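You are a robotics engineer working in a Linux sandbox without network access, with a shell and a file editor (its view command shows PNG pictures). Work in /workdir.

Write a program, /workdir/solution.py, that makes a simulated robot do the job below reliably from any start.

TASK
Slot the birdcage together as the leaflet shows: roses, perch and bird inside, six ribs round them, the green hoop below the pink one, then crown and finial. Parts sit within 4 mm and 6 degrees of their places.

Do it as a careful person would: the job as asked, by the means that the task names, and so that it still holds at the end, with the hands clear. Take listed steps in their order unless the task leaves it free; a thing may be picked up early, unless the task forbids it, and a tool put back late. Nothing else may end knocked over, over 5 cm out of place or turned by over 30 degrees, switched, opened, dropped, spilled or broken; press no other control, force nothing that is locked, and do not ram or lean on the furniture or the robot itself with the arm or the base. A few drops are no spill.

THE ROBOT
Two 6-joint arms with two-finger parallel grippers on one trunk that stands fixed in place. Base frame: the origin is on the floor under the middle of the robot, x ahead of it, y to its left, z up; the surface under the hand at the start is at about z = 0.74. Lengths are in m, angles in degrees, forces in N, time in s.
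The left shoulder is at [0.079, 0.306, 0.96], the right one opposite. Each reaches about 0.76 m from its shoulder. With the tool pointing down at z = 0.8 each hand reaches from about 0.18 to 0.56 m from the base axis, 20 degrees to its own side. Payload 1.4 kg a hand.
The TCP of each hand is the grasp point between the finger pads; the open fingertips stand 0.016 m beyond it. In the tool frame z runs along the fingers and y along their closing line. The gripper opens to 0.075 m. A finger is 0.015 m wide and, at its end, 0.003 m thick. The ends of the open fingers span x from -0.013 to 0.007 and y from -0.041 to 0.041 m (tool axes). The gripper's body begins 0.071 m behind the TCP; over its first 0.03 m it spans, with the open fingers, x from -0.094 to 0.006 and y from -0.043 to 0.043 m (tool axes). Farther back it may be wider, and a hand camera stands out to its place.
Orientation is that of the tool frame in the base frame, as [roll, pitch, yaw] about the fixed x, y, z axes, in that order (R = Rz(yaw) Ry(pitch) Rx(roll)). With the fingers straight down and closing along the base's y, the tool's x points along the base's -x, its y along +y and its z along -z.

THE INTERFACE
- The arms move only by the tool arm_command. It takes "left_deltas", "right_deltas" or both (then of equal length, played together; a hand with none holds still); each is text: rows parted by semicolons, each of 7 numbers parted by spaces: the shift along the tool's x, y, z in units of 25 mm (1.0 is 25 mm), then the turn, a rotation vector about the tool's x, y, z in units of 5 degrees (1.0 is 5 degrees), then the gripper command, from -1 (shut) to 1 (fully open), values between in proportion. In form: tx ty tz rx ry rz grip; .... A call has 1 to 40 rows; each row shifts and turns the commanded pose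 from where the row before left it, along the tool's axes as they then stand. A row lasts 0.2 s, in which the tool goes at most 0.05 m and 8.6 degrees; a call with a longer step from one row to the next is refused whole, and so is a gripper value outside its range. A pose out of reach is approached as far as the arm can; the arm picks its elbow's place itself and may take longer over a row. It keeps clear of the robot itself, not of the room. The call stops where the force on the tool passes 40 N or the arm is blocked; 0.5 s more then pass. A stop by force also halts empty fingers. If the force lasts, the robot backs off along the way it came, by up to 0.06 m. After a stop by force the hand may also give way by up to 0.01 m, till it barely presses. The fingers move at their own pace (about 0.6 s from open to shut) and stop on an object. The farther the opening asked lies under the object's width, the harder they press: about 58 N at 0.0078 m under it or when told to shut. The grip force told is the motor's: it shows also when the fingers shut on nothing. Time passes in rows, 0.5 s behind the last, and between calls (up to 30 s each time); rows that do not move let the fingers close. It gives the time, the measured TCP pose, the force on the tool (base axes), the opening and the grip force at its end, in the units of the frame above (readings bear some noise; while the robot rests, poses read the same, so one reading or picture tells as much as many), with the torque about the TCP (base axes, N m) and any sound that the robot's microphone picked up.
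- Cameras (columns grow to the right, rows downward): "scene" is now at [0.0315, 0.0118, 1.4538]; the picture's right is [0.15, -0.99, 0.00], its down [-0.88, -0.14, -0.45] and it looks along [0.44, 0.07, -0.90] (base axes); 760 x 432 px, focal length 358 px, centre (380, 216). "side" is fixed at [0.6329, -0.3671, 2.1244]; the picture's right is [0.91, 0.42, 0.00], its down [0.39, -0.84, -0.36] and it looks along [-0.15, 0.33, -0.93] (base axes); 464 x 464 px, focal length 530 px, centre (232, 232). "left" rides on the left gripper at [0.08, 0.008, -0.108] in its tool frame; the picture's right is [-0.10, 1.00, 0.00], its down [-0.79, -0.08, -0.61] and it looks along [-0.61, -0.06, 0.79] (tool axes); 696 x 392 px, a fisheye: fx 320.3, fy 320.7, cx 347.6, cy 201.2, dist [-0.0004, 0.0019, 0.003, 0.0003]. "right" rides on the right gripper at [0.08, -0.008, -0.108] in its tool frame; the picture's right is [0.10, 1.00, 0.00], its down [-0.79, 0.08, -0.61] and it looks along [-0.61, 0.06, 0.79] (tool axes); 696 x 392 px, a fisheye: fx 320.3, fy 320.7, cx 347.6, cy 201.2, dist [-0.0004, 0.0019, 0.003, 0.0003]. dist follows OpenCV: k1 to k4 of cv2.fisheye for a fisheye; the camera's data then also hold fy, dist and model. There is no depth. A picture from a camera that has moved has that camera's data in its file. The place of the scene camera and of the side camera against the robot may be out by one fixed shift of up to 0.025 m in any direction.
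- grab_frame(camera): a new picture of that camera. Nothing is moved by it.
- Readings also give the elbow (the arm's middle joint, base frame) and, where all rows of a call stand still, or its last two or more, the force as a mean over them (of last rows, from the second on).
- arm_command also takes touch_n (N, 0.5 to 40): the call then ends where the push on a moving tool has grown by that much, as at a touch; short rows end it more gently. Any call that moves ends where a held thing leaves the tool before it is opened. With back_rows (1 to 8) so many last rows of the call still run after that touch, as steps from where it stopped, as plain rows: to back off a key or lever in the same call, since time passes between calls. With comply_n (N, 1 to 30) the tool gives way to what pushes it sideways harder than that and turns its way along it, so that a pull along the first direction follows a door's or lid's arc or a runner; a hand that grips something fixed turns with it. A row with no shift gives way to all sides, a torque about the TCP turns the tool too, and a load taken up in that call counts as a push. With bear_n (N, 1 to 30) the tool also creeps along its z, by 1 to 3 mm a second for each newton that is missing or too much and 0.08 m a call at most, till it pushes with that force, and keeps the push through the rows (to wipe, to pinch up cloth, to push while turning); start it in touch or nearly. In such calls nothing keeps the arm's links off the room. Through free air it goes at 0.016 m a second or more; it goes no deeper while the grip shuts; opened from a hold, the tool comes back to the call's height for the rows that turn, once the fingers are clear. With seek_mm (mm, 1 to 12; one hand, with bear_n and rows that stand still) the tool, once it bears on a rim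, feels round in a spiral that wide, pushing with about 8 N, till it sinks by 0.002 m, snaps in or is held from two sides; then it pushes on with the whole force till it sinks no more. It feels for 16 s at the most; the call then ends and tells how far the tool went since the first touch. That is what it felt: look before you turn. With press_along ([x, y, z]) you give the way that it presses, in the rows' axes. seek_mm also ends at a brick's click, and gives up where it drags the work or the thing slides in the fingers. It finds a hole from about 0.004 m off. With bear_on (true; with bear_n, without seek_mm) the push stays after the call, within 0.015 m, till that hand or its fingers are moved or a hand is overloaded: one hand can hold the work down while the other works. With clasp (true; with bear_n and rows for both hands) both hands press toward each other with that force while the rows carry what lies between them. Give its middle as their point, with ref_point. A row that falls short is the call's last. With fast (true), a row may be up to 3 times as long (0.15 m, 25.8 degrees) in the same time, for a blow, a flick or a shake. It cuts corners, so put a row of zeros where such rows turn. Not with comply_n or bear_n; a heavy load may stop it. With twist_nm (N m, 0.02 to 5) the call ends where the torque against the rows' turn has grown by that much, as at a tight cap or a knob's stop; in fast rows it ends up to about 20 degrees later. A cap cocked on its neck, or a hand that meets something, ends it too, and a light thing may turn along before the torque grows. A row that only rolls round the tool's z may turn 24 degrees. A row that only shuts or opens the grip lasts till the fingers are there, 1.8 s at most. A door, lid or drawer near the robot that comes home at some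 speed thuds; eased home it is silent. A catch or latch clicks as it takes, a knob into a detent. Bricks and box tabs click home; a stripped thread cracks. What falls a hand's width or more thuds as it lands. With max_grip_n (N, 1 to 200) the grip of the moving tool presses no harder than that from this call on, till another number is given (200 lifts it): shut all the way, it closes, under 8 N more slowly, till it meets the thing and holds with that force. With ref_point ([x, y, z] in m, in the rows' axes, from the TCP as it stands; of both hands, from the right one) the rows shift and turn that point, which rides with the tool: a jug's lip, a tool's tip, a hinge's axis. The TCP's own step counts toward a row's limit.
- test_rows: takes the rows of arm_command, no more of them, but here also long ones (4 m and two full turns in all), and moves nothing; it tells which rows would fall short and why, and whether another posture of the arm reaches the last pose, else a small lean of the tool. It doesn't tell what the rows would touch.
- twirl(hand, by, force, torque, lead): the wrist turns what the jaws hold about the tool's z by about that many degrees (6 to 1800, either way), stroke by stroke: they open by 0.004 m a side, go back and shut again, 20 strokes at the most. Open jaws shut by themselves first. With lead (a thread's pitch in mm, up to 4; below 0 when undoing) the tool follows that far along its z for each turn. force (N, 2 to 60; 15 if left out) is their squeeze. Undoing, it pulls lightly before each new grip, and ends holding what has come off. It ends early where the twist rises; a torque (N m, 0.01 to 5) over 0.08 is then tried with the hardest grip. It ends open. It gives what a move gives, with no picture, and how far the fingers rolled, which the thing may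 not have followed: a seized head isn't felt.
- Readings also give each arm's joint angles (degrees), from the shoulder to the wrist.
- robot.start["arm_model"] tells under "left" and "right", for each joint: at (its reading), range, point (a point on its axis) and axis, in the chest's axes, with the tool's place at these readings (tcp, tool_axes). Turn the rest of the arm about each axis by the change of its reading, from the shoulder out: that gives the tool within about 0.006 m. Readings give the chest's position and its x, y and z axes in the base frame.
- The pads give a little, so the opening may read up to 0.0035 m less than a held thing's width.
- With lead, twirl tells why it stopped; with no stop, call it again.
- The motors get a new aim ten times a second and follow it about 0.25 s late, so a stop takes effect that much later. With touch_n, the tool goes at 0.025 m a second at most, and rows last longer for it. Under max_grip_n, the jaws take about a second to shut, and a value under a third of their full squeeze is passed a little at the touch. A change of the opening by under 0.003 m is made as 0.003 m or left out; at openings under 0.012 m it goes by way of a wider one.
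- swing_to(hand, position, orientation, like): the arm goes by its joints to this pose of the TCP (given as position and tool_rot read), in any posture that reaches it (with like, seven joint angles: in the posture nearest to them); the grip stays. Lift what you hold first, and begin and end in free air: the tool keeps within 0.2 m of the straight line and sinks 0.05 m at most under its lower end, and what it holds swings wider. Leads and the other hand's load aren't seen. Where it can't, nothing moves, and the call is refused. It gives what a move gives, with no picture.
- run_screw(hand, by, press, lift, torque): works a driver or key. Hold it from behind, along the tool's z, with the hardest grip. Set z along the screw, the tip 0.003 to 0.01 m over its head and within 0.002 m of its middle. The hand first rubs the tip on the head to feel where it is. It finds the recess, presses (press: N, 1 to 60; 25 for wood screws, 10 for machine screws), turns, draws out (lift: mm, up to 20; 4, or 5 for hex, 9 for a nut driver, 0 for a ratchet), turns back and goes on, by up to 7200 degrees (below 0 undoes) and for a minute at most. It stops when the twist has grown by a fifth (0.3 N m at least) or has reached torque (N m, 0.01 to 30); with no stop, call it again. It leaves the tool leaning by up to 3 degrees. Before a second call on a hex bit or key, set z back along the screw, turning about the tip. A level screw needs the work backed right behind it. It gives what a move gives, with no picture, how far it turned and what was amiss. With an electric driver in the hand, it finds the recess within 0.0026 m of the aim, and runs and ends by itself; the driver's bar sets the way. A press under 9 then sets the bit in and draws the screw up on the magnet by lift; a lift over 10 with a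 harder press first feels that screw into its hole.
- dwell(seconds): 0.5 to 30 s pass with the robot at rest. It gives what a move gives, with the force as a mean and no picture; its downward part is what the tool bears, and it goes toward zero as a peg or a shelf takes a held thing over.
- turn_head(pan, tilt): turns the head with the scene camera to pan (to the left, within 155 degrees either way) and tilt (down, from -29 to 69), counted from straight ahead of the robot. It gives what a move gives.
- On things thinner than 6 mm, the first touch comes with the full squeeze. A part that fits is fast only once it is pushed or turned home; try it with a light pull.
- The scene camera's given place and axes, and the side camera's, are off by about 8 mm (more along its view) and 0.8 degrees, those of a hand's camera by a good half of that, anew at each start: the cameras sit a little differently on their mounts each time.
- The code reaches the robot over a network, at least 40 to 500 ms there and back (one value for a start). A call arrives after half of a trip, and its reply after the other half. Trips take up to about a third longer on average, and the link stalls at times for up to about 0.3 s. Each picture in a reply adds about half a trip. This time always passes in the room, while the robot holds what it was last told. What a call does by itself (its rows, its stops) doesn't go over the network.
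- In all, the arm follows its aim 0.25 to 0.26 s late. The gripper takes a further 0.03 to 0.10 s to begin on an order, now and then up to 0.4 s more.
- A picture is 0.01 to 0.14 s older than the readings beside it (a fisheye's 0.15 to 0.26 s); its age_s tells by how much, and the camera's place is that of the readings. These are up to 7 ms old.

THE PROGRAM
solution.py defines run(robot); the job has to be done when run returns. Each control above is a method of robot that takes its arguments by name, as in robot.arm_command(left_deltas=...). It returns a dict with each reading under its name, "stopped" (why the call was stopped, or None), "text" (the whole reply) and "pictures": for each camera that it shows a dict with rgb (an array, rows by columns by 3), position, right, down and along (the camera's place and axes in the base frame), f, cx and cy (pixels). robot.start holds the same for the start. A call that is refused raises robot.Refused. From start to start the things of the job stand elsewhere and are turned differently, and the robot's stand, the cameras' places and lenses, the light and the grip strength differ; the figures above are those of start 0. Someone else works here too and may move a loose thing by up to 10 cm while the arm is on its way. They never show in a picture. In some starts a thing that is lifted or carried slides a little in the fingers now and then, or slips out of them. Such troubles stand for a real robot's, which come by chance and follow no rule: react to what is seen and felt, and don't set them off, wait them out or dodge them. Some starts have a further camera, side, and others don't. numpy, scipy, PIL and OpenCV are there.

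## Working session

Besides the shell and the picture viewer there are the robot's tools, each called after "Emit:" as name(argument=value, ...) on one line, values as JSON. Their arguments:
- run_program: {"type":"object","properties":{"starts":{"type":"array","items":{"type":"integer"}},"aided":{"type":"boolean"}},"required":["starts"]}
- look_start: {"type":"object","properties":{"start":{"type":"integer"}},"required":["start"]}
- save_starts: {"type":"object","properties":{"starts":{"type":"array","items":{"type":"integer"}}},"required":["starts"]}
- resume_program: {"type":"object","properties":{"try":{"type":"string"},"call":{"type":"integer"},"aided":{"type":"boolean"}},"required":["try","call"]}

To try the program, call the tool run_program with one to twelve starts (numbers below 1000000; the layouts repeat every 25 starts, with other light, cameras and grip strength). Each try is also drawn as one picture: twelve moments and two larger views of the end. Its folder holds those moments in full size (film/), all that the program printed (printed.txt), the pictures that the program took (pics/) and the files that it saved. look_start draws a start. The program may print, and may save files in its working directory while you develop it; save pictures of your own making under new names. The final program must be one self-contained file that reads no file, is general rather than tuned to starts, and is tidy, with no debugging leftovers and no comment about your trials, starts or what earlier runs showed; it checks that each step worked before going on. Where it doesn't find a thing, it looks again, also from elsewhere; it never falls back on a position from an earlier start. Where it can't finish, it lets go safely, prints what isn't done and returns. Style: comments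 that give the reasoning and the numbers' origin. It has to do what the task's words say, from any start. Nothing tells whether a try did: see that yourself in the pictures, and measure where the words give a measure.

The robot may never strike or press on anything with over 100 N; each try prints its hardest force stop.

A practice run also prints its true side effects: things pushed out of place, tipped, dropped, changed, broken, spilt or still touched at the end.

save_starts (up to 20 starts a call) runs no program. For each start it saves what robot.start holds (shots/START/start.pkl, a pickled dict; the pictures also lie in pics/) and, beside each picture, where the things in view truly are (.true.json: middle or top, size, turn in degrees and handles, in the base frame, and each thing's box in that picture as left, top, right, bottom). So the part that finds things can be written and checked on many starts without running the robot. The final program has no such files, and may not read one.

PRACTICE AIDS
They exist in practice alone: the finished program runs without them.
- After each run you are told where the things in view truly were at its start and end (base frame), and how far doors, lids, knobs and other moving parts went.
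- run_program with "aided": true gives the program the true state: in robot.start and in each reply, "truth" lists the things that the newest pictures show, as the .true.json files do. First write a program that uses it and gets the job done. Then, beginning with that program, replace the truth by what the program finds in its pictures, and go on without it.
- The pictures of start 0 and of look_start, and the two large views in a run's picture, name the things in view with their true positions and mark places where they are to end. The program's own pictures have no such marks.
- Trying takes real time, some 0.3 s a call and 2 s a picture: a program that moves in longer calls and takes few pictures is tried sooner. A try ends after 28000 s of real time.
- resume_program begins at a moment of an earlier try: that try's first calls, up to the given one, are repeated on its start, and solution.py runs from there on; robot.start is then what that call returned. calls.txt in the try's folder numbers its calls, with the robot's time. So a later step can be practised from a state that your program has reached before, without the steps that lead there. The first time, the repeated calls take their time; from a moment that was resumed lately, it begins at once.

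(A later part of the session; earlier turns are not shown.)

```bash
cd /workdir && cat src/a_geom.py src/b_view.py src/c_board.py src/d_arm.py
```

```text
import collections
import contextlib
import copy
import functools
import itertools

import cv2
import numpy as np
from scipy.linalg import block_diag
from scipy.spatial import ConvexHull, cKDTree
from scipy.spatial.distance import cdist
from scipy.spatial.transform import Rotation

# ----------------------------------------------------------------------------------------------
# Poses. Lengths are in mm and angles in degrees throughout; a pose is a 4 x 4 matrix.
# ----------------------------------------------------------------------------------------------

X, Y, Z = np.eye(3)


def unit(v):
    v = np.asarray(v, float)
    return v / (np.linalg.norm(v, axis=-1, keepdims=True) + 1e-12)


def turn(vector):
    """Rotation matrix of a rotation vector in degrees."""
    return cv2.Rodrigues(np.radians(np.asarray(vector, float)))[0]


def turn_of(R):
    return np.degrees(Rotation.from_matrix(R).as_rotvec())


def pose(R=None, p=(0, 0, 0)):
    T = np.eye(4)
    if R is not None:
        T[:3, :3] = R
    T[:3, 3] = p
    return T


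def inverse(T):
    return pose(T[:3, :3].T, -T[:3, :3].T @ T[:3, 3])


def carry(T, points):
    return np.asarray(points, float) @ T[:3, :3].T + T[:3, 3]


def shifted(T, by):
    return pose(T[:3, :3], T[:3, 3] + by)


def nudged(T, step, about=None):
    """T turned by step[3:] about a point (its own origin by default) and shifted by step[:3]."""
    about = T[:3, 3] if about is None else about
    R = turn(step[3:])
    return pose(R @ T[:3, :3], R @ (T[:3, 3] - about) + about + step[:3])


def step_between(A, B):
    """The step that nudges A into B."""
    return np.r_[B[:3, 3] - A[:3, 3], turn_of(B[:3, :3] @ A[:3, :3].T)]


def spread_of(mm, degrees, R=np.eye(3)):
    """The covariance of a step, from its spreads along and about the axes of R."""
    both = np.kron(np.eye(2), R)
    return both @ np.diag(np.r_[np.broadcast_to(mm, 3), np.broadcast_to(degrees, 3)] ** 2.0) @ both.T


def spread_at(covariance, offset):
    """The same uncertainty, told for steps about a point that lies offset away."""
    lever = np.eye(6)
    lever[:3, 3:] = np.radians(np.cross(np.eye(3), offset)).T
    return lever @ covariance @ lever.T


def spread_turned(covariance, R):
    both = np.kron(np.eye(2), R)
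    return both @ covariance @ both.T


def angle_between(a, b):
    return np.degrees(np.arccos(np.clip(np.sum(unit(a) * unit(b), -1), -1, 1)))


def swing(a, b):
    """The smallest rotation that takes direction a to direction b."""
    axis = np.cross(a, b)
    if np.linalg.norm(axis) < 1e-9:
        axis = np.cross(a, [0.3, 0.5, 0.8])
    return turn(unit(axis) * angle_between(a, b))


def heading(degrees):
    a = np.radians(degrees)
    return np.stack([np.cos(a), np.sin(a), np.zeros_like(a)], -1)


# ----------------------------------------------------------------------------------------------
# Pictures
# ----------------------------------------------------------------------------------------------

class View:
    """A picture with its lens, and the camera's pose T in whatever frame is being worked in."""

    def __init__(self, picture):
        self.rgb = np.asarray(picture["rgb"], np.float32)
        self.height, self.width = self.rgb.shape[:2]
        self.f = np.array([picture["f"], picture.get("fy", picture["f"])], float)
        self.centre = np.array([picture["cx"], picture["cy"]], float)
        self.dist = picture.get("dist")
        u, _, vt = np.linalg.svd(np.c_[picture["right"], picture["down"], picture["along"]])
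        self.told = pose(u @ vt, np.asarray(picture["position"], float) * 1000)
        self.T = self.told.copy()
        self.screens = []                 # the two grippers and the robot's beam, as (solid, pose)
        self.arms = (), ()                # the centres and radii of balls that stand for the arms in view
        self.balanced = None              # rgb scaled so that the cage's floor would be (1, 1, 1)

    def _bend(self, angle):
        k, a2 = self.dist, angle * angle
        return 1 + a2 * (k[0] + a2 * (k[1] + a2 * (k[2] + a2 * k[3])))

    def pixels(self, points, T=None):
        T = self.T if T is None else T
        c = (np.asarray(points, float) - T[:3, 3]) @ T[:3, :3]
        if self.dist is None:
            scale = 1 / np.maximum(c[..., 2], 1e-3)
        else:
            r = np.hypot(c[..., 0], c[..., 1]) + 1e-9
            angle = np.arctan2(r, c[..., 2])
            scale = angle * self._bend(angle) / r
        return c[..., :2] * scale[..., None] * self.f + self.centre

    def own_rays(self, pixels):
        """Unit rays in the camera's axes."""
        m = (np.asarray(pixels, float) - self.centre) / self.f
        if self.dist is None:
            return unit(np.concatenate([m, np.ones_like(m[..., :1])], -1))
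        r = angle = np.linalg.norm(m, axis=-1, keepdims=True) + 1e-9
        for _ in range(4):
            angle = r / self._bend(angle)
        return np.concatenate([m / r * np.sin(angle), np.cos(angle)], -1)

    def rays(self, pixels):
        return self.own_rays(pixels) @ self.T[:3, :3].T

    def on_level(self, pixels, z):
        """Where the rays of these pixels meet the level plane at height z."""
        d = self.rays(pixels)
        return self.T[:3, 3] + d * (z - self.T[2, 3]) / np.minimum(d[..., 2:], -1e-3)

    def shows(self, pixels, margin=3):
        inside = ((pixels >= margin) & (pixels <= [self.width - 1 - margin, self.height - 1 - margin])).all(-1)
        if self.dist is not None:
            # The fisheye's image circle ends about 350 px from the centre.
            inside &= np.linalg.norm(pixels - self.centre, axis=-1) < 335
        return inside


def sample(image, pixels):
    """Bilinear look-up at an array of pixels of any shape."""
    flat = np.clip(pixels.reshape(-1, 2), -10, 2000).astype(np.float32)
    width = 512
    padded = np.resize(flat, (-(-max(len(flat), 1) // width), width, 2)) if len(flat) else np.zeros((1, 1, 2), "f")
    out = cv2.remap(image, padded, None, cv2.INTER_LINEAR, borderMode=cv2.BORDER_REPLICATE)
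    return out.reshape((-1,) + image.shape[2:])[:len(flat)].reshape(pixels.shape[:-1] + image.shape[2:])


# ----------------------------------------------------------------------------------------------
# The craft board. Its frame is the one that all work is done in: origin on the mat under the middle
# of the cage floor, x away from the robot, z up. The sizes were measured against the mat's grid.
# ----------------------------------------------------------------------------------------------

MAT = (-214.8, 145.4, -449.6, 449.6)      # x from, x to, y from, y to
MAT_THICKNESS, TABLE_HEIGHT, TABLE_FRONT = 6, 740, -250
GRID, CELL = (-195, 125, -430, 430), 20   # the outermost grid lines, and their pitch
FLOOR_RADIUS, FLOOR_TOP = 82, 25.2
ROSE_RADIUS, SLOT_RADIUS = 29, 58         # from the floor's middle to the roses' holes and the ribs' slots
RACK, RACK_TOP = (-35, 5.5, 125, 395.5), 20
STRIP, STRIP_TOP = (-178.2, -151.6, -139.8, 200.3), 12
STRIP_HOLES = [(-165, y, STRIP_TOP) for y in range(-120, 181, 60)]
RAILS = [((-60, 80, y + side - 4, y + side + 4), 8) for y in (-187, -366) for side in (-34, 34)]   # under the hoops
BATTENS = [(RACK, RACK_TOP), (STRIP, STRIP_TOP), *RAILS]


def in_box(p, box, grow=0.0):
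    return ((p[..., 0] > box[0] - grow) & (p[..., 0] < box[1] + grow)
            & (p[..., 1] > box[2] - grow) & (p[..., 1] < box[3] + grow))


def ground_under(points, grow=2.0):
    return np.where(in_box(points, MAT, grow), 0.0, -MAT_THICKNESS)


def support_under(points, grow=0.0):
    """The height of what a thing would come to lie on: table, mat, a batten or the cage's floor."""
    z = np.where(np.hypot(points[..., 0], points[..., 1]) < FLOOR_RADIUS + grow, FLOOR_TOP, ground_under(points, grow))
    for box, top in BATTENS:
        z = np.where(in_box(points, box, grow), top, z)
    return z


def mat_mask(view):
    """The mat is the only teal thing: green well over red, blue between the two."""
    r, g, b = cv2.split(cv2.GaussianBlur(view.rgb, (0, 0), 1.2) + 4)
    return (g > 1.14 * r) & (g > 0.99 * b) & (b > 0.93 * r) & (g > 20)


def white_of(view):
    """The colour that the cage's floor has in this light, from the mat's, or None with too little mat in view."""
    mat = mat_mask(view)
    return np.median(view.rgb[mat], 0) * np.float32([2.95, 1.95, 2.17]) if mat.sum() > 5000 else None


def sees_mat(eye, rays):
    """Which rays end on bare mat, given the fixtures that stand on it."""
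    slope = rays[:, :2] / np.maximum(-rays[:, 2:], 1e-3)
    bare = in_box(eye[:2] + slope * (eye[2] + MAT_THICKNESS / 2), MAT, 1.0)
    for share in (0, 0.5, 1):
        bare &= np.hypot(*(eye[:2] + slope * (eye[2] - share * FLOOR_TOP)).T) > FLOOR_RADIUS
        bare &= ~in_box(eye[:2] + slope * (eye[2] - share * RACK_TOP), RACK)
        bare &= ~in_box(eye[:2] + slope * (eye[2] - share * STRIP_TOP), STRIP)
    return bare


def find_board(views):
    """The board's rough pose in the base frame: the one that best explains which pixels are teal."""
    looks = []
    for view in views:
        v, u = np.mgrid[4:view.height:9, 4:view.width:9].reshape(2, -1)
        rays = view.own_rays(np.c_[u, v]) @ view.told[:3, :3].T
        use = (rays[:, 2] < -0.3) & (view.rgb[v, u].max(1) > 45)
        looks.append((view.told[:3, 3], rays[use], mat_mask(view)[v, u][use]))

    def placed(x, y, yaw):
        return pose(turn(Z * yaw), [x, y, TABLE_HEIGHT + MAT_THICKNESS])

    def cost(place):
        back, total = inverse(placed(*place)), 0
        for eye, rays, teal in looks:
            bare = sees_mat(carry(back, eye), rays @ back[:3, :3].T)
            total += np.sum(teal & ~bare) + 0.3 * np.sum(bare & ~teal)      # arms and parts hide some mat
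        return total

    best = min(itertools.product(range(350, 651, 60), range(-240, 241, 60), (-15, 0, 15)), key=cost)
    for step in (30, 30, 15, 15, 8, 4):
        best = min((best + np.array(d) * [step, step, step / 6] for d in itertools.product((0, -1, 1), repeat=3)), key=cost)
    return placed(*best)


# ----------------------------------------------------------------------------------------------
# The arms. Link lengths are those of robot.start["arm_model"]; poses here are in the base frame.
# Joints: azimuth, shoulder, elbow, wrist pitch, wrist yaw, roll.
# ----------------------------------------------------------------------------------------------

HANDS = ("left", "right")
OTHER = {"left": "right", "right": "left"}
SHOULDER = {"left": np.array([60.0, 300, 960]), "right": np.array([60.0, -300, 960])}
SHOULDER_OUT, UPPER_ARM, WRIST_LINK = 20, 264, 74
FOREARM, FOREARM_BEND = np.hypot(245, 60), np.arctan2(60, 245)
WRIST_TO_TCP = np.array([44, 0, 166.3])
JOINT_LOW = np.array([-140, -88, 14, -88, -88, -118.0])   # an elbow under 14 degrees is past stretched
JOINT_HIGH = np.array([140, 118, 175, 88, 88, 118.0])


def about(axis, radians):
    """Rotation matrices about one coordinate axis, for an array of angles."""
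    c, s = np.cos(radians), np.sin(radians)
    i, j = (axis + 1) % 3, (axis + 2) % 3
    R = np.zeros(np.shape(radians) + (3, 3))
    R[..., axis, axis], R[..., i, i], R[..., j, j], R[..., j, i], R[..., i, j] = 1, c, c, s, -s
    return R


def joints_for(hand, T):
    """Joint angles for an array of tool poses, and how many degrees each stays clear of the limits."""
    R, wrist = T[..., :3, :3], T[..., :3, 3] - T[..., :3, :3] @ WRIST_TO_TCP - SHOULDER[hand]
    azimuth = np.arctan2(wrist[..., 1], wrist[..., 0])
    R = about(2, -azimuth) @ R
    yaw, pitch = np.arcsin(np.clip(R[..., 1, 2], -1, 1)), np.arctan2(-R[..., 2, 2], R[..., 0, 2])
    out = np.hypot(wrist[..., 0], wrist[..., 1]) - SHOULDER_OUT - WRIST_LINK * np.cos(pitch)
    up = wrist[..., 2] + WRIST_LINK * np.sin(pitch)
    span = np.hypot(out, up)
    inner = np.arccos(np.clip((UPPER_ARM ** 2 + FOREARM ** 2 - span ** 2) / (2 * UPPER_ARM * FOREARM), -1, 1))
    shoulder = np.arctan2(out, up) - np.arctan2(FOREARM * np.sin(inner), UPPER_ARM - FOREARM * np.cos(inner))
    elbow = np.pi - inner + FOREARM_BEND
    rest = about(1, -np.pi / 2) @ about(2, -yaw) @ about(1, -pitch) @ R
    q = np.degrees(np.stack([azimuth, shoulder, elbow, pitch - shoulder - elbow + np.pi / 2, yaw,
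                             np.arctan2(rest[..., 1, 0], rest[..., 0, 0])], -1))
    room = np.minimum(q - JOINT_LOW, JOINT_HIGH - q)
    room[..., 2] -= 15 * (q[..., 2] < 60)                 # near full stretch a few mm cost many degrees
    return q, room.min(-1)


def chain(hand, joints):
    """For an array of postures: a point on each joint's axis, the axes, and the tool's pose."""
    q = np.moveaxis(np.radians(joints), -1, 0)
    slope, pitch = q[1] + q[2] - np.pi / 2 - FOREARM_BEND, q[1] + q[2] + q[3] - np.pi / 2
    plane = about(2, q[0])
    falls = np.stack([0 * slope, 0 * slope, q[1] - np.pi / 2, slope, pitch, pitch], -1)
    links = about(1, falls)[..., 0] * np.array([0, SHOULDER_OUT, UPPER_ARM, FOREARM, WRIST_LINK, 0])[:, None]
    points = SHOULDER[hand] + np.cumsum(links, -2) @ np.swapaxes(plane, -1, -2)
    wrist = plane @ about(1, pitch)
    T = np.zeros(np.shape(pitch) + (4, 4))
    T[..., :3, :3] = wrist @ about(2, q[4]) @ about(1, np.pi / 2) @ about(2, q[5])
    T[..., :3, 3], T[..., 3, 3] = points[..., 5, :] + T[..., :3, :3] @ WRIST_TO_TCP, 1
    axes = np.stack([plane[..., 2], plane[..., 1], plane[..., 1], plane[..., 1], wrist[..., 2], T[..., :3, 2]], -2)
    return points, axes, T


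def tool_turn(towards, tilt, roll=0.0):
    """The tool leaning from straight down towards a heading, its camera behind and below when roll is 0."""
    return turn(Z * towards) @ turn(-Y * tilt) @ turn(Y * 180) @ turn(Z * roll)


class ArmError:
    """Learns, from located pictures, how far the true tool pose lies from the one that the motors tell.

    A Gaussian process in the base frame: joint offsets, sag under gravity and a shift of the whole board explain
    most of it; a part that is smooth in the posture and a part that fades with travel take the rest."""

    def __init__(self, hand, read):
        self.hand, self.sights, self.solved = hand, [], None
        self.last_joints, self.travel, self.play = joints_for(hand, read)[0], 0.0, 0.0

    def _after(self, joints):
        """The degrees travelled in all, and the side to which the azimuth's gear play (0.3 degrees) is taken up."""
        change = joints - self.last_joints
        return self.travel + np.abs(change).max(), np.clip(self.play + change[0] / 0.15, -1, 1)

    def moved_to(self, read):
        joints = joints_for(self.hand, read)[0]
        (self.travel, self.play), self.last_joints = self._after(joints), joints

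    def _terms(self, read):
        joints = joints_for(self.hand, read)[0]
        points, axes, T = chain(self.hand, joints)
        J = np.c_[np.radians(np.cross(axes, T[:3, 3] - points)), axes].T
        masses = np.array([points[2], points[3], carry(T, [-44, 0, -100])])
        carried = np.array([[0, 0, 0], [1.5, 1, 1], [0, 1, 1], [0, 0, 1], [0, 0, 1], [0, 0, 0.3]])
        load = (np.einsum("jmk,jk->jm", np.cross(masses - points[:, None], -Z), axes) * carried).sum(1)
        whole = np.eye(6)
        whole[:3, 3:] = np.radians(np.cross(np.eye(3), T[:3, 3] - SHOULDER[self.hand])).T
        travel, play = self._after(joints)
        linear = np.c_[2.0 * J, J * load / [1, 1000, 500, 150, 150, 40], whole * [10, 10, 4, 0.7, 0.7, 1],
                       np.kron(np.eye(2), T[:3, :3]) * [0.7, 0.7, 0.7, 0.3, 0.3, 0.3], 0.1 * play * J[:, 0]]
        return joints, travel, linear, np.c_[J * [0.5, 0.5, 0.7, 1, 1, 1], np.diag([2.5, 2.5, 2.5, 0.2, 0.2, 0.2])]

    @staticmethod
    def _kernel(a, b):
        apart = np.sum(((a[0][:, None] - b[0]) / 35) ** 2, -1)
        near = 0.2 ** 2 * np.exp(-0.5 * apart) + 0.15 ** 2 * np.exp(-np.abs(a[1][:, None] - b[1]) / 60)
        return (np.concatenate(a[2]) @ np.concatenate(b[2]).T
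                + np.kron(near, np.ones((6, 6))) * (np.concatenate(a[3]) @ np.concatenate(b[3]).T))

    def learn(self, read, true, covariance):
        self.sights = self.sights[-39:] + [(*self._terms(read), step_between(read, true), covariance)]
        known = [np.array(column) for column in zip(*self.sights)]
        gain = np.linalg.inv(self._kernel(known, known) + block_diag(*known[5]))
        self.solved = known, gain, gain @ known[4].ravel()

    def true_pose(self, read):
        """The likeliest true pose for a reading, and its covariance."""
        here = [np.array([term]) for term in self._terms(read)]
        if self.solved is None:
            return read, self._kernel(here, here)
        known, gain, weights = self.solved
        link = self._kernel(here, known)
        return nudged(read, link @ weights), self._kernel(here, here) - link @ gain @ link.T

    def reading_for(self, true):
        read = true
        for _ in range(3):
            read = nudged(read, step_between(self.true_pose(read)[0], true))
        return read
```

```bash
cd /workdir && cat src/e_shapes.py src/f_fit.py
```

```text
# ----------------------------------------------------------------------------------------------
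# Shapes. Everything is a union of convex pieces, which serves for outlines, for what hides what, and
# for clearance. Sizes come from close pictures taken against the mat's grid. A part's origin is the
# point where it sits when it is in its place, z up.
# ----------------------------------------------------------------------------------------------

# Colours after white balance, as log(red/green), log(blue/green), their spreads, and a range of log brightness.
COLOURS = {
    "white": (0.00, 0.03, 0.10, 0.10, -1.2, 0.6),
    "dark": (0.00, 0.00, 0.15, 0.15, -3.0, -1.0),
    "hole": (0.00, 0.00, 0.15, 0.15, -3.0, -0.6),
    "mat": (-0.36, -0.11, 0.10, 0.08, -1.9, -0.3),
    "gold": (0.22, -0.70, 0.16, 0.25, -1.6, 0.4),
    "wood": (0.15, -0.22, 0.14, 0.16, -1.6, 0.4),
    "orange": (0.35, -0.60, 0.20, 0.30, -1.5, 0.3),
    "blue": (-0.45, 0.30, 0.22, 0.14, -1.6, 0.3),
    "rose": (0.48, 0.25, 0.22, 0.14, -2.2, 0.3),
    "stem": (-0.10, -0.35, 0.18, 0.20, -2.8, -0.9),
    "pink": (0.33, 0.08, 0.13, 0.07, -1.5, 0.4),
    "green": (-0.22, -0.26, 0.10, 0.09, -1.5, 0.4),
}
COLOUR_NAMES = list(COLOURS)
COLOUR_TABLE = np.array(list(COLOURS.values()), np.float32)


class Solid:
    """pieces: (corner points, colour). rough(points) tells by how many mm the real outline may stray."""

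    def __init__(self, pieces, rough=None):
        hulls = [ConvexHull(corners) for corners, _ in pieces]
        self.corners = [h.points[h.vertices] for h in hulls]
        self.planes = [np.unique(h.equations.round(5), axis=0) for h in hulls]
        self.colours = np.array([COLOUR_NAMES.index(colour) for _, colour in pieces])
        self.middles = np.array([(c.min(0) + c.max(0)) / 2 for c in self.corners])
        self.radii = np.array([np.linalg.norm(c - m, axis=1).max() for c, m in zip(self.corners, self.middles)])
        self.all_corners = np.vstack(self.corners)
        self.middle = (self.all_corners.min(0) + self.all_corners.max(0)) / 2
        self.radius = np.linalg.norm(self.all_corners - self.middle, axis=1).max()
        self.rough = rough or (lambda points: np.zeros(len(points)))
        self._triangles = np.vstack([h.points[h.simplices] for h in hulls])
        self._skins = {}

    def skin(self, spacing=2.5):
        """Points on the surface, about one to a cube of that size."""
        if spacing not in self._skins:
            sides = self._triangles[:, 1:] - self._triangles[:, :1]
            area = np.linalg.norm(np.cross(sides[:, 0], sides[:, 1]), axis=1) / 2
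            dice = np.random.default_rng(0)
            which = dice.choice(len(area), int(6 * area.sum() / spacing ** 2), p=area / area.sum())
            points = np.einsum("nk,nkj->nj", dice.dirichlet((1, 1, 1), len(which)), self._triangles[which])
            self._skins[spacing] = points[np.unique(np.round(points / spacing), axis=0, return_index=True)[1]]
        return self._skins[spacing]

    def cast(self, T, eye, rays):
        """How far each ray goes till it meets the solid at pose T, and the colour that it meets (-1: none)."""
        eye, rays = (eye - T[:3, 3]) @ T[:3, :3], rays @ T[:3, :3]
        distance, colour = np.full(len(rays), np.inf), np.full(len(rays), -1)
        if not np.any(np.sum((self.middle - eye) ** 2) - (rays @ (self.middle - eye)) ** 2 < self.radius ** 2):
            return distance, colour
        offsets = self.middles - eye
        along = rays @ offsets.T
        near = (np.sum(offsets ** 2, 1) - along ** 2 < self.radii ** 2) & (along > -self.radii)
        for k in np.nonzero(near.any(0))[0]:
            those, planes = np.nonzero(near[:, k])[0], self.planes[k]
            slope = rays[those] @ planes[:, :3].T
            at = -(planes[:, :3] @ eye + planes[:, 3]) / np.where(slope == 0, 1e-12, slope)
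            enters, leaves = np.where(slope < 0, at, 0).max(1), np.where(slope >= 0, at, np.inf).min(1)
            hit = (enters < leaves) & (enters < distance[those])
            distance[those[hit]], colour[those[hit]] = enters[hit], self.colours[k]
        return distance, colour


def lathe(profile, sides=20):
    """Corners of a body of revolution; profile is (z, radius) pairs. The polygon has the circle's mean radius."""
    ring = heading(np.arange(sides) * 360 / sides) * (1 + (np.pi / sides) ** 2 / 3)
    return np.vstack([ring * r + Z * z for z, r in profile])


def block(x, y, z):
    return np.array(list(itertools.product(x, y, z)), float)


def egg(centre, radii, pitch=0.0):
    ball = lathe([(np.sin(a), np.cos(a)) for a in np.radians(np.arange(-80, 81, 20))], 16) * 1.01
    return ball * radii @ turn(-Y * pitch).T + centre


def peg(radius, length, colour="wood"):
    return lathe([(-length, 0.5 * radius), (0.25 * radius - length, 0.85 * radius),
                  (0.6 * radius - length, radius), (0.5, radius)], 12), colour


def make_rose():
    return Solid([peg(2.25, 8, "stem"), (lathe([(0, 6.1), (2, 6.1), (5, 4.8), (7, 4.8)]), "stem"),
                  (lathe([(7, 5.5), (9.5, 8.8), (13, 11.6), (16.5, 13.2), (20, 10.5), (24, 5.5)]), "rose")],
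                 rough=lambda p: np.interp(p[:, 2], [6, 13], [0, 1.5]))


def make_perch():
    return Solid([peg(3.5, 10), (lathe([(0, 9), (3.5, 9), (6.5, 6)]), "gold"),
                  (lathe([(6, 6), (18, 6.8), (37, 5.8)]), "gold"), (lathe([(37, 5.8), (42, 8), (51, 8)]), "gold")])


def make_bird():
    tail = np.vstack([block([-13], [-4.5, 4.5], [11, 13.5]), block([-26], [-6, 6], [17, 19.5])])
    beak = lathe([(0, 2.2), (6.5, 0.3)], 8) @ turn(Y * 90).T + [19.5, 0, 26]
    return Solid([peg(2.5, 8), (lathe([(0, 6), (5, 5)]), "gold"), (egg([1, 0, 14], [17, 10, 11], 20), "blue"),
                  (egg([13.5, 0, 26.7], [7.2, 7.2, 7.2]), "blue"), (beak, "orange"), (tail, "blue"),
                  (egg([-2, 8.8, 15], [13, 2.2, 6], 10), "blue"), (egg([-2, -8.8, 15], [13, 2.2, 6], 10), "blue")])


def make_finial():
    return Solid([peg(2.5, 8), (lathe([(0, 6.5), (2, 6.5), (5, 3.5)]), "white"),
                  (lathe([(5, 3.5), (8, 6), (12, 7.7), (15, 8), (19, 7.4), (24, 5.2), (28, 2.5)]), "white"),
                  (lathe([(28, 2.5), (29.5, 3.6), (32, 0.6)], 12), "white")])


def make_crown():
    return Solid([(lathe([(0, 27.5), (11, 27.5), (15, 25), (18.5, 18), (20.5, 9), (21, 3)], 36), "gold")])


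# A rib, as rungs from its outer to its inner edge: (distance from the cage's axis, height over the floor).
RIB_RUNGS = np.array([
    [66, -18, 50, -18], [66, 0, 50, 0], [72, 0, 44.2, 0], [72, 2.5, 44.2, 2.5], [72, 7, 52.7, 7], [72, 25, 54.7, 25],
    [72, 35, 55, 35], [66, 35, 55, 35], [66, 42, 55.2, 42], [66, 70, 52.7, 70], [66, 87, 51.3, 87],
    [60, 87, 51.3, 87], [60, 105, 50.7, 105], [57.7, 119, 48.7, 117], [51.5, 131, 43.7, 127],
    [42, 142, 33.7, 137], [30.7, 149.5, 21.7, 143], [30.7, 155, 11, 144.5], [20.2, 155, 11, 155],
    [20.2, 161, 11, 161], [17.7, 164.7, 11, 165]])
RIB_THICKNESS = 4


def make_rib():
    """The origin is the middle of the tab at the shoulder; x points out of the cage."""
    pieces = []
    for low, high in zip(RIB_RUNGS, RIB_RUNGS[1:]):
        if (low[1::2] != high[1::2]).any():
            quad = np.r_[low, high].reshape(4, 2)
            pieces.append(([(r - SLOT_RADIUS, side * RIB_THICKNESS / 2, z) for r, z in quad for side in (-1, 1)], "white"))
    return Solid(pieces)


def make_hoop(inner, colour):
    """A flat ring 6 mm thick with a scalloped rim and two tabs along x."""
    pieces = [([heading(a + b) * r + Z * z for b in (-5, 5) for r in (inner + 0.15, inner + 10.5) for z in (0, 6)], colour)
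              for a in range(0, 360, 10)]
    pieces += [(block([side * (inner + 8), side * (inner + 35)], [-7, 7], [0, 6]), colour) for side in (-1, 1)]
    return Solid(pieces, rough=lambda p: 1.0 * (np.abs(np.hypot(p[:, 0], p[:, 1]) - inner - 10.5) < 2))


GREEN_INNER, PINK_INNER = 66.5, 60.5
SOLIDS = {"rose": make_rose(), "perch": make_perch(), "bird": make_bird(), "rib": make_rib(),
          "green hoop": make_hoop(GREEN_INNER, "green"), "pink hoop": make_hoop(PINK_INNER, "pink"),
          "crown": make_crown(), "finial": make_finial()}

FIXTURES = Solid([(lathe([(0, FLOOR_RADIUS), (FLOOR_TOP, FLOOR_RADIUS)], 48), "white"),
                  (lathe([(0, FLOOR_RADIUS + 4), (5, FLOOR_RADIUS + 4)], 48), "white")]
                 + [(block(box[:2], box[2:], [0, top]), "wood") for box, top in BATTENS])

# A finger in the tool's frame, from its tip back: z, x of its back edge, thickness. Its front edge is at x = 6.
FINGER = np.array([[16, -5.4, 2.4], [8, -12.6, 3.85], [0, -19.2, 5.3], [-10, -26, 7], [-20, -37, 10.9],
                   [-33, -54, 16.3], [-48, -95, 22.6], [-66, -95, 28]])
FINGER_FRONT, WIDEST = 6, 75


@functools.lru_cache(64)
def gripper_solid(opening):
    pieces = [(block([-90, 5], [-48, 48], [-88, -62]), "dark"),
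              (lathe([(-200, 29), (-88, 29)], 10) - X * 44, "dark")]
    for side in (-1, 1):
        for rows in (FINGER[:4], FINGER[3:6], FINGER[5:]):
            pieces.append(([(x, side * (opening / 2 + y), z) for z, back, thick in rows
                            for x in (FINGER_FRONT, back) for y in (0, thick)], "dark"))
    return Solid(pieces)
# ----------------------------------------------------------------------------------------------
# Fitting a shape's outline to the edges in one or more pictures
# ----------------------------------------------------------------------------------------------

def likeness(rgb, colour):
    """From 0 to 1: how well white-balanced colours go with an entry (or array of entries) of COLOURS."""
    log, entry = np.log(np.maximum(rgb, 0) + 0.04), COLOUR_TABLE[colour]
    light = np.log(np.maximum(rgb.mean(-1), 0) + 0.04)
    off = (((log[..., 0] - log[..., 1] - entry[..., 0]) / entry[..., 2]) ** 2
           + ((log[..., 2] - log[..., 1] - entry[..., 1]) / entry[..., 3]) ** 2
           + ((light - np.clip(light, entry[..., 4], entry[..., 5])) / 0.2) ** 2)
    return np.exp(-0.5 * np.maximum(off - 1, 0))


def behind_balls(eye, rays, distance, balls):
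    offsets = np.reshape(balls[0], (-1, 3)) - eye
    along = rays @ offsets.T
    return ((np.sum(offsets ** 2, 1) - along ** 2 < np.square(balls[1])) & (along > balls[1])
            & (along < np.reshape(distance, (-1, 1)))).any(1)


def in_sight(eye, points, screens, balls, slack=1.0):
    rays, distance = unit(points - eye), np.linalg.norm(points - eye, axis=1)
    free = ~behind_balls(eye, rays, distance, balls)
    for solid, T in screens:
        free[free] = solid.cast(T, eye, rays[free])[0] > distance[free] - slack
    return free


def unhidden(view, points, screens, slack=1.0):
    """Which points the camera sees past the arms and the given (solid, pose) pairs."""
    free = view.shows(view.pixels(points))
    free[free] = in_sight(view.T[:3, 3], points[free], screens, view.arms, slack)
    return free


def outline(solid, T, view, screens=(), pitch=2.0):
    """Visible outline points about pitch pixels apart: place, outward direction, colour inside, roughness."""
    eye = view.T[:3, 3]
    local_eye = (eye - T[:3, 3]) @ T[:3, :3]
    points, outward, colours = [], [], []
    for corners, middle, colour in zip(solid.corners, solid.middles, solid.colours):
        sight, offsets = unit(middle - local_eye), corners - local_eye
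        right = unit(np.array([sight[1] - 0.3 * sight[2], 0.5 * sight[2] - sight[0], 0.3 * sight[0] - 0.5 * sight[1]]))
        flat = offsets @ np.array([right, np.cross(sight, right)]).T / np.maximum(offsets @ sight, 1)[:, None] * view.f[0]
        loop = cv2.convexHull(flat.astype(np.float32), returnPoints=False)[:, 0]
        loop = np.r_[loop, loop[0]]
        way = np.r_[0, np.cumsum(np.linalg.norm(np.diff(flat[loop], axis=0), axis=1) + 1e-9)]
        stops = np.arange(min(pitch, way[-1]) / 2, way[-1], pitch)
        k = np.searchsorted(way, stops) - 1
        edges = corners[loop[k + 1]] - corners[loop[k]]
        found = corners[loop[k]] + edges * ((stops - way[k]) / (way[k + 1] - way[k]))[:, None]
        points.append(found)
        outward.append(np.cross(edges, found - local_eye))
        colours.append(np.full(len(found), colour))
    local, colours = np.vstack(points), np.concatenate(colours)
    points, outward = carry(T, local), unit(np.vstack(outward)) @ T[:3, :3].T
    distance = np.linalg.norm(points - eye, axis=1)
    pixel = (distance / view.f[0])[:, None] * outward
    keep = solid.cast(T, eye, unit(points + 1.0 * pixel - eye))[1] != colours
    reach, inside = solid.cast(T, eye, unit(points[keep] - 1.0 * pixel[keep] - eye))
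    keep[keep] = (inside == colours[keep]) & (reach > distance[keep] - 0.6 * solid.radius - 3)
    for side in (-2, 2):
        keep[keep] = unhidden(view, points[keep] + side * pixel[keep], screens)
    return points[keep], outward[keep], colours[keep], solid.rough(local[keep])


GRID_LINE = -1      # in place of a colour: a thin light line on the mat rather than an edge


def edge_strength(line, colours):
    """Along rows of colours half a pixel apart: a signal that peaks at edges, and each place's worth as one."""
    inside, outside = (line[:, :-8] + line[:, 1:-7]) / 2, (line[:, 8:] + line[:, 7:-1]) / 2
    change, tint = line[:, 6:-2] + line[:, 5:-3] - line[:, 3:-5] - line[:, 2:-6], unit(inside + outside + 0.05)
    size = np.sqrt(np.sum(change ** 2, -1) + 3 * np.sum(np.cross(change, tint) ** 2, -1))
    # Thin lines and shadows leave the tint alike on both sides, so tint counts more than brightness.
    jump = outside - inside
    contrast = np.sqrt(np.sum(jump ** 2, -1) + 12 * np.sum(np.cross(jump, tint) ** 2, -1))
    contrast /= np.linalg.norm(inside + outside, axis=-1) / 2 + 0.15
    weight = (contrast ** 2 / (contrast ** 2 + 0.2 ** 2) * (0.15 + 0.85 * likeness(inside, colours[:, None]))
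              * (1 - 0.5 * likeness(outside, colours[:, None])))
    return size, weight


def line_strength(line):
    light = np.log(line.sum(-1) + 0.1)
    ridge = (light[:, 3:-5] + light[:, 4:-4] + light[:, 5:-3]) / 3 - (light[:, :-8] + light[:, 8:]) / 2
    sides = np.minimum(*(likeness(side, COLOUR_NAMES.index("mat")) for side in (line[:, :-8], line[:, 8:])))
    return ridge, sides * np.maximum(ridge, 0) ** 2 / (ridge ** 2 + 0.035 ** 2)


def edge_candidates(view, pixels, normals, colours, reach):
    """The four likeliest edges on each search line: offsets (px) and weights from 0 to 1."""
    step = 0.5
    offsets = np.arange(-reach - 3, reach + 3.01, step)
    spots, along = pixels[:, None] + offsets[:, None] * normals[:, None], normals[:, None, ::-1] * [1, -1]
    if colours[0] == GRID_LINE:
        size, weight = line_strength(sum(sample(view.balanced, spots + k * along) for k in (-2.4, -0.8, 0.8, 2.4)) / 4)
    else:
        size, weight = edge_strength(sum(sample(view.balanced, spots + k * along) for k in (-0.5, 0.5)) / 2, colours)
    before, here, after = size[:, :-2], size[:, 1:-1], size[:, 2:]
    weight = weight[:, 1:-1] * ((here > before) & (here >= after))
    places = offsets[5:-5] + step * np.clip((before - after) / np.minimum(2 * (before + after - 2 * here), -1e-9), -1, 1)
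    best = np.argsort(-weight, 1)[:, :4]
    return np.take_along_axis(places, best, 1), np.take_along_axis(weight, best, 1)


Fit = collections.namedtuple("Fit", "T covariance support count")


def fit_edges(outlines, guess, covariance, rounds=4, tries=1500):
    """The pose near guess whose outlines lie best on edges. outlines(T) gives (view, outline) pairs.

    covariance is the guess's, for a step about its origin. support is the share of the outline that found its edge."""
    dice, prior = np.random.default_rng(1), np.linalg.inv(covariance)
    T, spread = guess, covariance
    for round_ in range(rounds):
        J, places, weights, blur = [], [], [], []
        for view, (points, outward, colours, rough) in outlines(T):
            if len(points):
                pixels = view.pixels(points)
                normals = view.pixels(points + 0.1 * outward) - pixels
                scale = np.linalg.norm(normals, axis=1) * 10
                J.append(np.c_[outward, np.radians(np.cross(points - T[:3, 3], outward))] * scale[:, None])
                reach = int(np.clip(2.5 * np.sqrt(np.sum(J[-1] @ spread * J[-1], 1).max()) + 3, 4, 40))
                found = edge_candidates(view, pixels, unit(normals), colours, reach)
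                places.append(found[0]), weights.append(found[1]), blur.append(rough * scale)
        if sum(map(len, J)) < 12:
            return Fit(guess, covariance, 0.0, 0)
        J, places, weights, blur = np.vstack(J), np.vstack(places), np.vstack(weights), np.concatenate(blur)
        home, x = step_between(T, guess), np.zeros(6)
        # Neighbouring points err together: about ten of them count as one measurement.
        worth = 0.1
        if round_ < rounds - 2:
            some = slice(None, None, len(J) // 150 + 1)
            cloud = spread
            for width in (2.5, 1.8, 1.3):
                steps = np.vstack([x, x + dice.standard_normal((tries, 6)) @ np.linalg.cholesky(cloud).T])
                miss = ((steps @ J[some].T)[..., None] - places[some]).astype(np.float32)
                score = (weights[some] * np.exp(-0.5 * miss ** 2 / (width ** 2 + blur[some, None] ** 2))).max(2).mean(1)
                score = 3 * worth * len(J) * score - 0.5 * np.sum((steps - home) @ prior * (steps - home), 1)
                top = steps[np.argsort(-score)[:25]]
                x, cloud = top[0], (top - top[0]).T @ (top - top[0]) / len(top) + 0.003 * spread
        for width in (1.5, 1.5, 1.0, 1.0, 0.8, 0.8):
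            variance = (width ** 2 + blur ** 2)[:, None]
            miss = places - (J @ x)[:, None]
            match = weights * np.exp(-0.5 * miss ** 2 / variance)
            share = worth * match / (match.sum(1, keepdims=True) + 0.12) / (0.4 ** 2 + blur[:, None] ** 2)
            H = (J.T * share.sum(1)) @ J + prior
            x = x + np.linalg.solve(H, J.T @ (share * miss).sum(1) + prior @ (home - x))
        T, spread = nudged(T, x), 0.12 * spread + 4 * np.linalg.inv(H)
    support = np.minimum(1.6 * (weights * np.exp(-0.5 * miss ** 2 / (1.2 ** 2 + blur[:, None] ** 2))).max(1), 1)
    return Fit(T, np.linalg.inv(H), support.mean(), len(J))


def fit_solid(solid, guess, covariance, views, screens=(), **options):
    """Each view brings its own fingers as screens; further screens are whatever else may stand in the way."""
    pitch = 2.0 if solid.radius < 50 else 3.5
    return fit_edges(lambda T: [(v, outline(solid, T, v, [*v.screens, *screens], pitch)) for v in views],
                     guess, covariance, **options)


def board_marks():
    """Points 1 mm apart on the board's sharp edges and grid lines: place, tangent, outward direction, colour."""
    marks = []

    def line(a, b, colour):
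        a, b = np.array(a, float), np.array(b, float)
        count = int(np.linalg.norm(b - a))
        marks.append(np.c_[a + (np.arange(count)[:, None] + 0.5) / count * (b - a),
                           np.tile(np.r_[unit(b - a), np.cross(unit(b - a), Z), colour], (count, 1))])

    def box(sides, z, colour, T=np.eye(4)):
        corners = carry(T, [(sides[i], sides[j], z) for i, j in ((0, 2), (1, 2), (1, 3), (0, 3), (0, 2))])
        for a, b in zip(corners, corners[1:]):
            line(a, b, COLOUR_NAMES.index(colour))

    def circle(centre, radius, colour):
        out = heading(np.arange(0, 360, 57.3 / radius))
        marks.append(np.c_[centre + radius * out, np.cross(Z, out), out, np.full(len(out), COLOUR_NAMES.index(colour))])

    box(MAT, 0, "mat"), box(RACK, RACK_TOP, "wood"), box(STRIP, STRIP_TOP, "wood")
    circle(Z * FLOOR_TOP, FLOOR_RADIUS, "white"), circle(Z * FLOOR_TOP, 3.55, "hole")
    for angle in (60, -60, 180):
        circle(heading(angle) * ROSE_RADIUS + Z * FLOOR_TOP, 2.6, "hole")
    for angle in range(30, 360, 60):
        box((SLOT_RADIUS - 8.1, SLOT_RADIUS + 8.1, -2, 2), FLOOR_TOP, "hole", pose(turn(Z * angle)))
    for x in np.arange(GRID[0], GRID[1] + 1, CELL):
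        line((x, GRID[2], 0), (x, GRID[3], 0), GRID_LINE)
    for y in np.arange(GRID[2], GRID[3] + 1, CELL):
        line((GRID[0], y, 0), (GRID[1], y, 0), GRID_LINE)
    marks = np.vstack(marks)
    return marks[:, :3], marks[:, 3:6], marks[:, 6:9], marks[:, 9].astype(int)


MARKS = board_marks()
LOCATED = 0.58          # a true fit of the board has a support of 0.65 to 0.95, one that is a cell off about 0.5


def locate_camera(view, covariance, screens=()):
    """Fits the board into a picture taken from about view.T. Returns a Fit of the camera's pose."""
    points, tangents, outward, colours = MARKS
    eye, pixels = view.T[:3, 3], view.pixels(points)
    across = unit(np.cross(tangents, points - eye))
    squeeze = np.sum(across * outward, 1)
    across *= np.sign(squeeze)[:, None]
    scale = view.f[0] / np.linalg.norm(points - eye, axis=1)
    # Thinned out evenly in the picture; the floor's holes count most, as they are what the parts go into.
    pitch = np.select([colours == GRID_LINE, colours == COLOUR_NAMES.index("hole")], [9.0, 1.5], 5.0)
    way = np.cumsum(np.minimum(np.linalg.norm(view.pixels(points + tangents) - pixels, axis=1) / pitch, 1))
    keep = (np.diff(np.floor(way), prepend=0) > 0) & view.shows(pixels, 6)
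    keep &= np.abs(squeeze) * scale * np.select([colours == GRID_LINE, pitch < 2], [CELL / 7, 4.6 / 2.5], 10) > 1
    keep[keep] = unhidden(view, points[keep] + 0.3 * Z, [(FIXTURES, np.eye(4)), *view.screens, *screens], 3)

    def outlines(*groups):
        return lambda T: [(view, (carry(T, points[g]), across[g] @ T[:3, :3].T, colours[g], rough + np.zeros(g.sum())))
                          for g, rough in groups]

    holes = pitch < 2
    edges, lines = [(keep & ~holes & (colours != GRID_LINE), 0.6), (keep & holes, 0.1)], [(keep & (colours == GRID_LINE), 0)]
    # The edges say which cell of the grid it is; the grid then gives the fine fit.
    covariance, T = spread_at(covariance, -eye), np.eye(4)
    if np.trace(covariance[:3, :3]) > 3 * 3.0 ** 2:
        coarse = fit_edges(outlines(*edges), T, covariance, 4)
        T, covariance = coarse.T, np.linalg.inv(np.linalg.inv(12 * coarse.covariance) + np.linalg.inv(covariance))
    fit = fit_edges(outlines(*edges, *lines), T, covariance, 3, 600)
    return Fit(inverse(fit.T) @ view.T, spread_at(fit.covariance, eye), fit.support, fit.count)


# Where the hand cameras are meant to sit, as the start's data give it. Each is really some mm off.
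MOUNT = {"left": pose(turn([-28.47, -31.37, 91.74]), [79.9, 7.7, -107.6]),
         "right": pose(turn([-30.55, -27.71, 81.08]), [79.9, -7.7, -107.6])}


def find_mount(hand, views):
    """The camera's true place on the gripper, from the outline of the open fingers in its own pictures."""
    def finger_edges(view, T):
        z, low = np.arange(15, -48, -1.0), np.arange(15, -20, -0.7)
        thick, back = np.interp(-z, -FINGER[:, 0], FINGER[:, 2]), np.interp(low, [-20, -10, 0, 8, 16],
                                                                            [-31.8, -25.6, -19.2, -12.6, -5.4])
        points, outward = [], []
        for side in (-1, 1):
            for curve, out in ((np.c_[0 * z + FINGER_FRONT, side * (view.opening / 2 + thick), z], side * Y),
                               (np.c_[back, 0 * low + side * view.opening / 2, low], -side * Y)):
                curve = carry(T, curve)
                across = unit(np.cross(np.gradient(curve, axis=0), curve - view.T[:3, 3]))
                points.append(curve), outward.append(across * np.sign(across @ out)[:, None])
        points = np.vstack(points)
        return points, np.vstack(outward), np.full(len(points), COLOUR_NAMES.index("dark")), np.zeros(len(points))

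    views = [copy.copy(view) for view in views]
    for view in views:
        view.T = MOUNT[hand]
    fit = fit_edges(lambda T: [(v, finger_edges(v, T)) for v in views], np.eye(4),
                    spread_at(spread_of(4.5, 0.3), -MOUNT[hand][:3, 3]), 5)
    return inverse(fit.T) @ MOUNT[hand], fit.support
```

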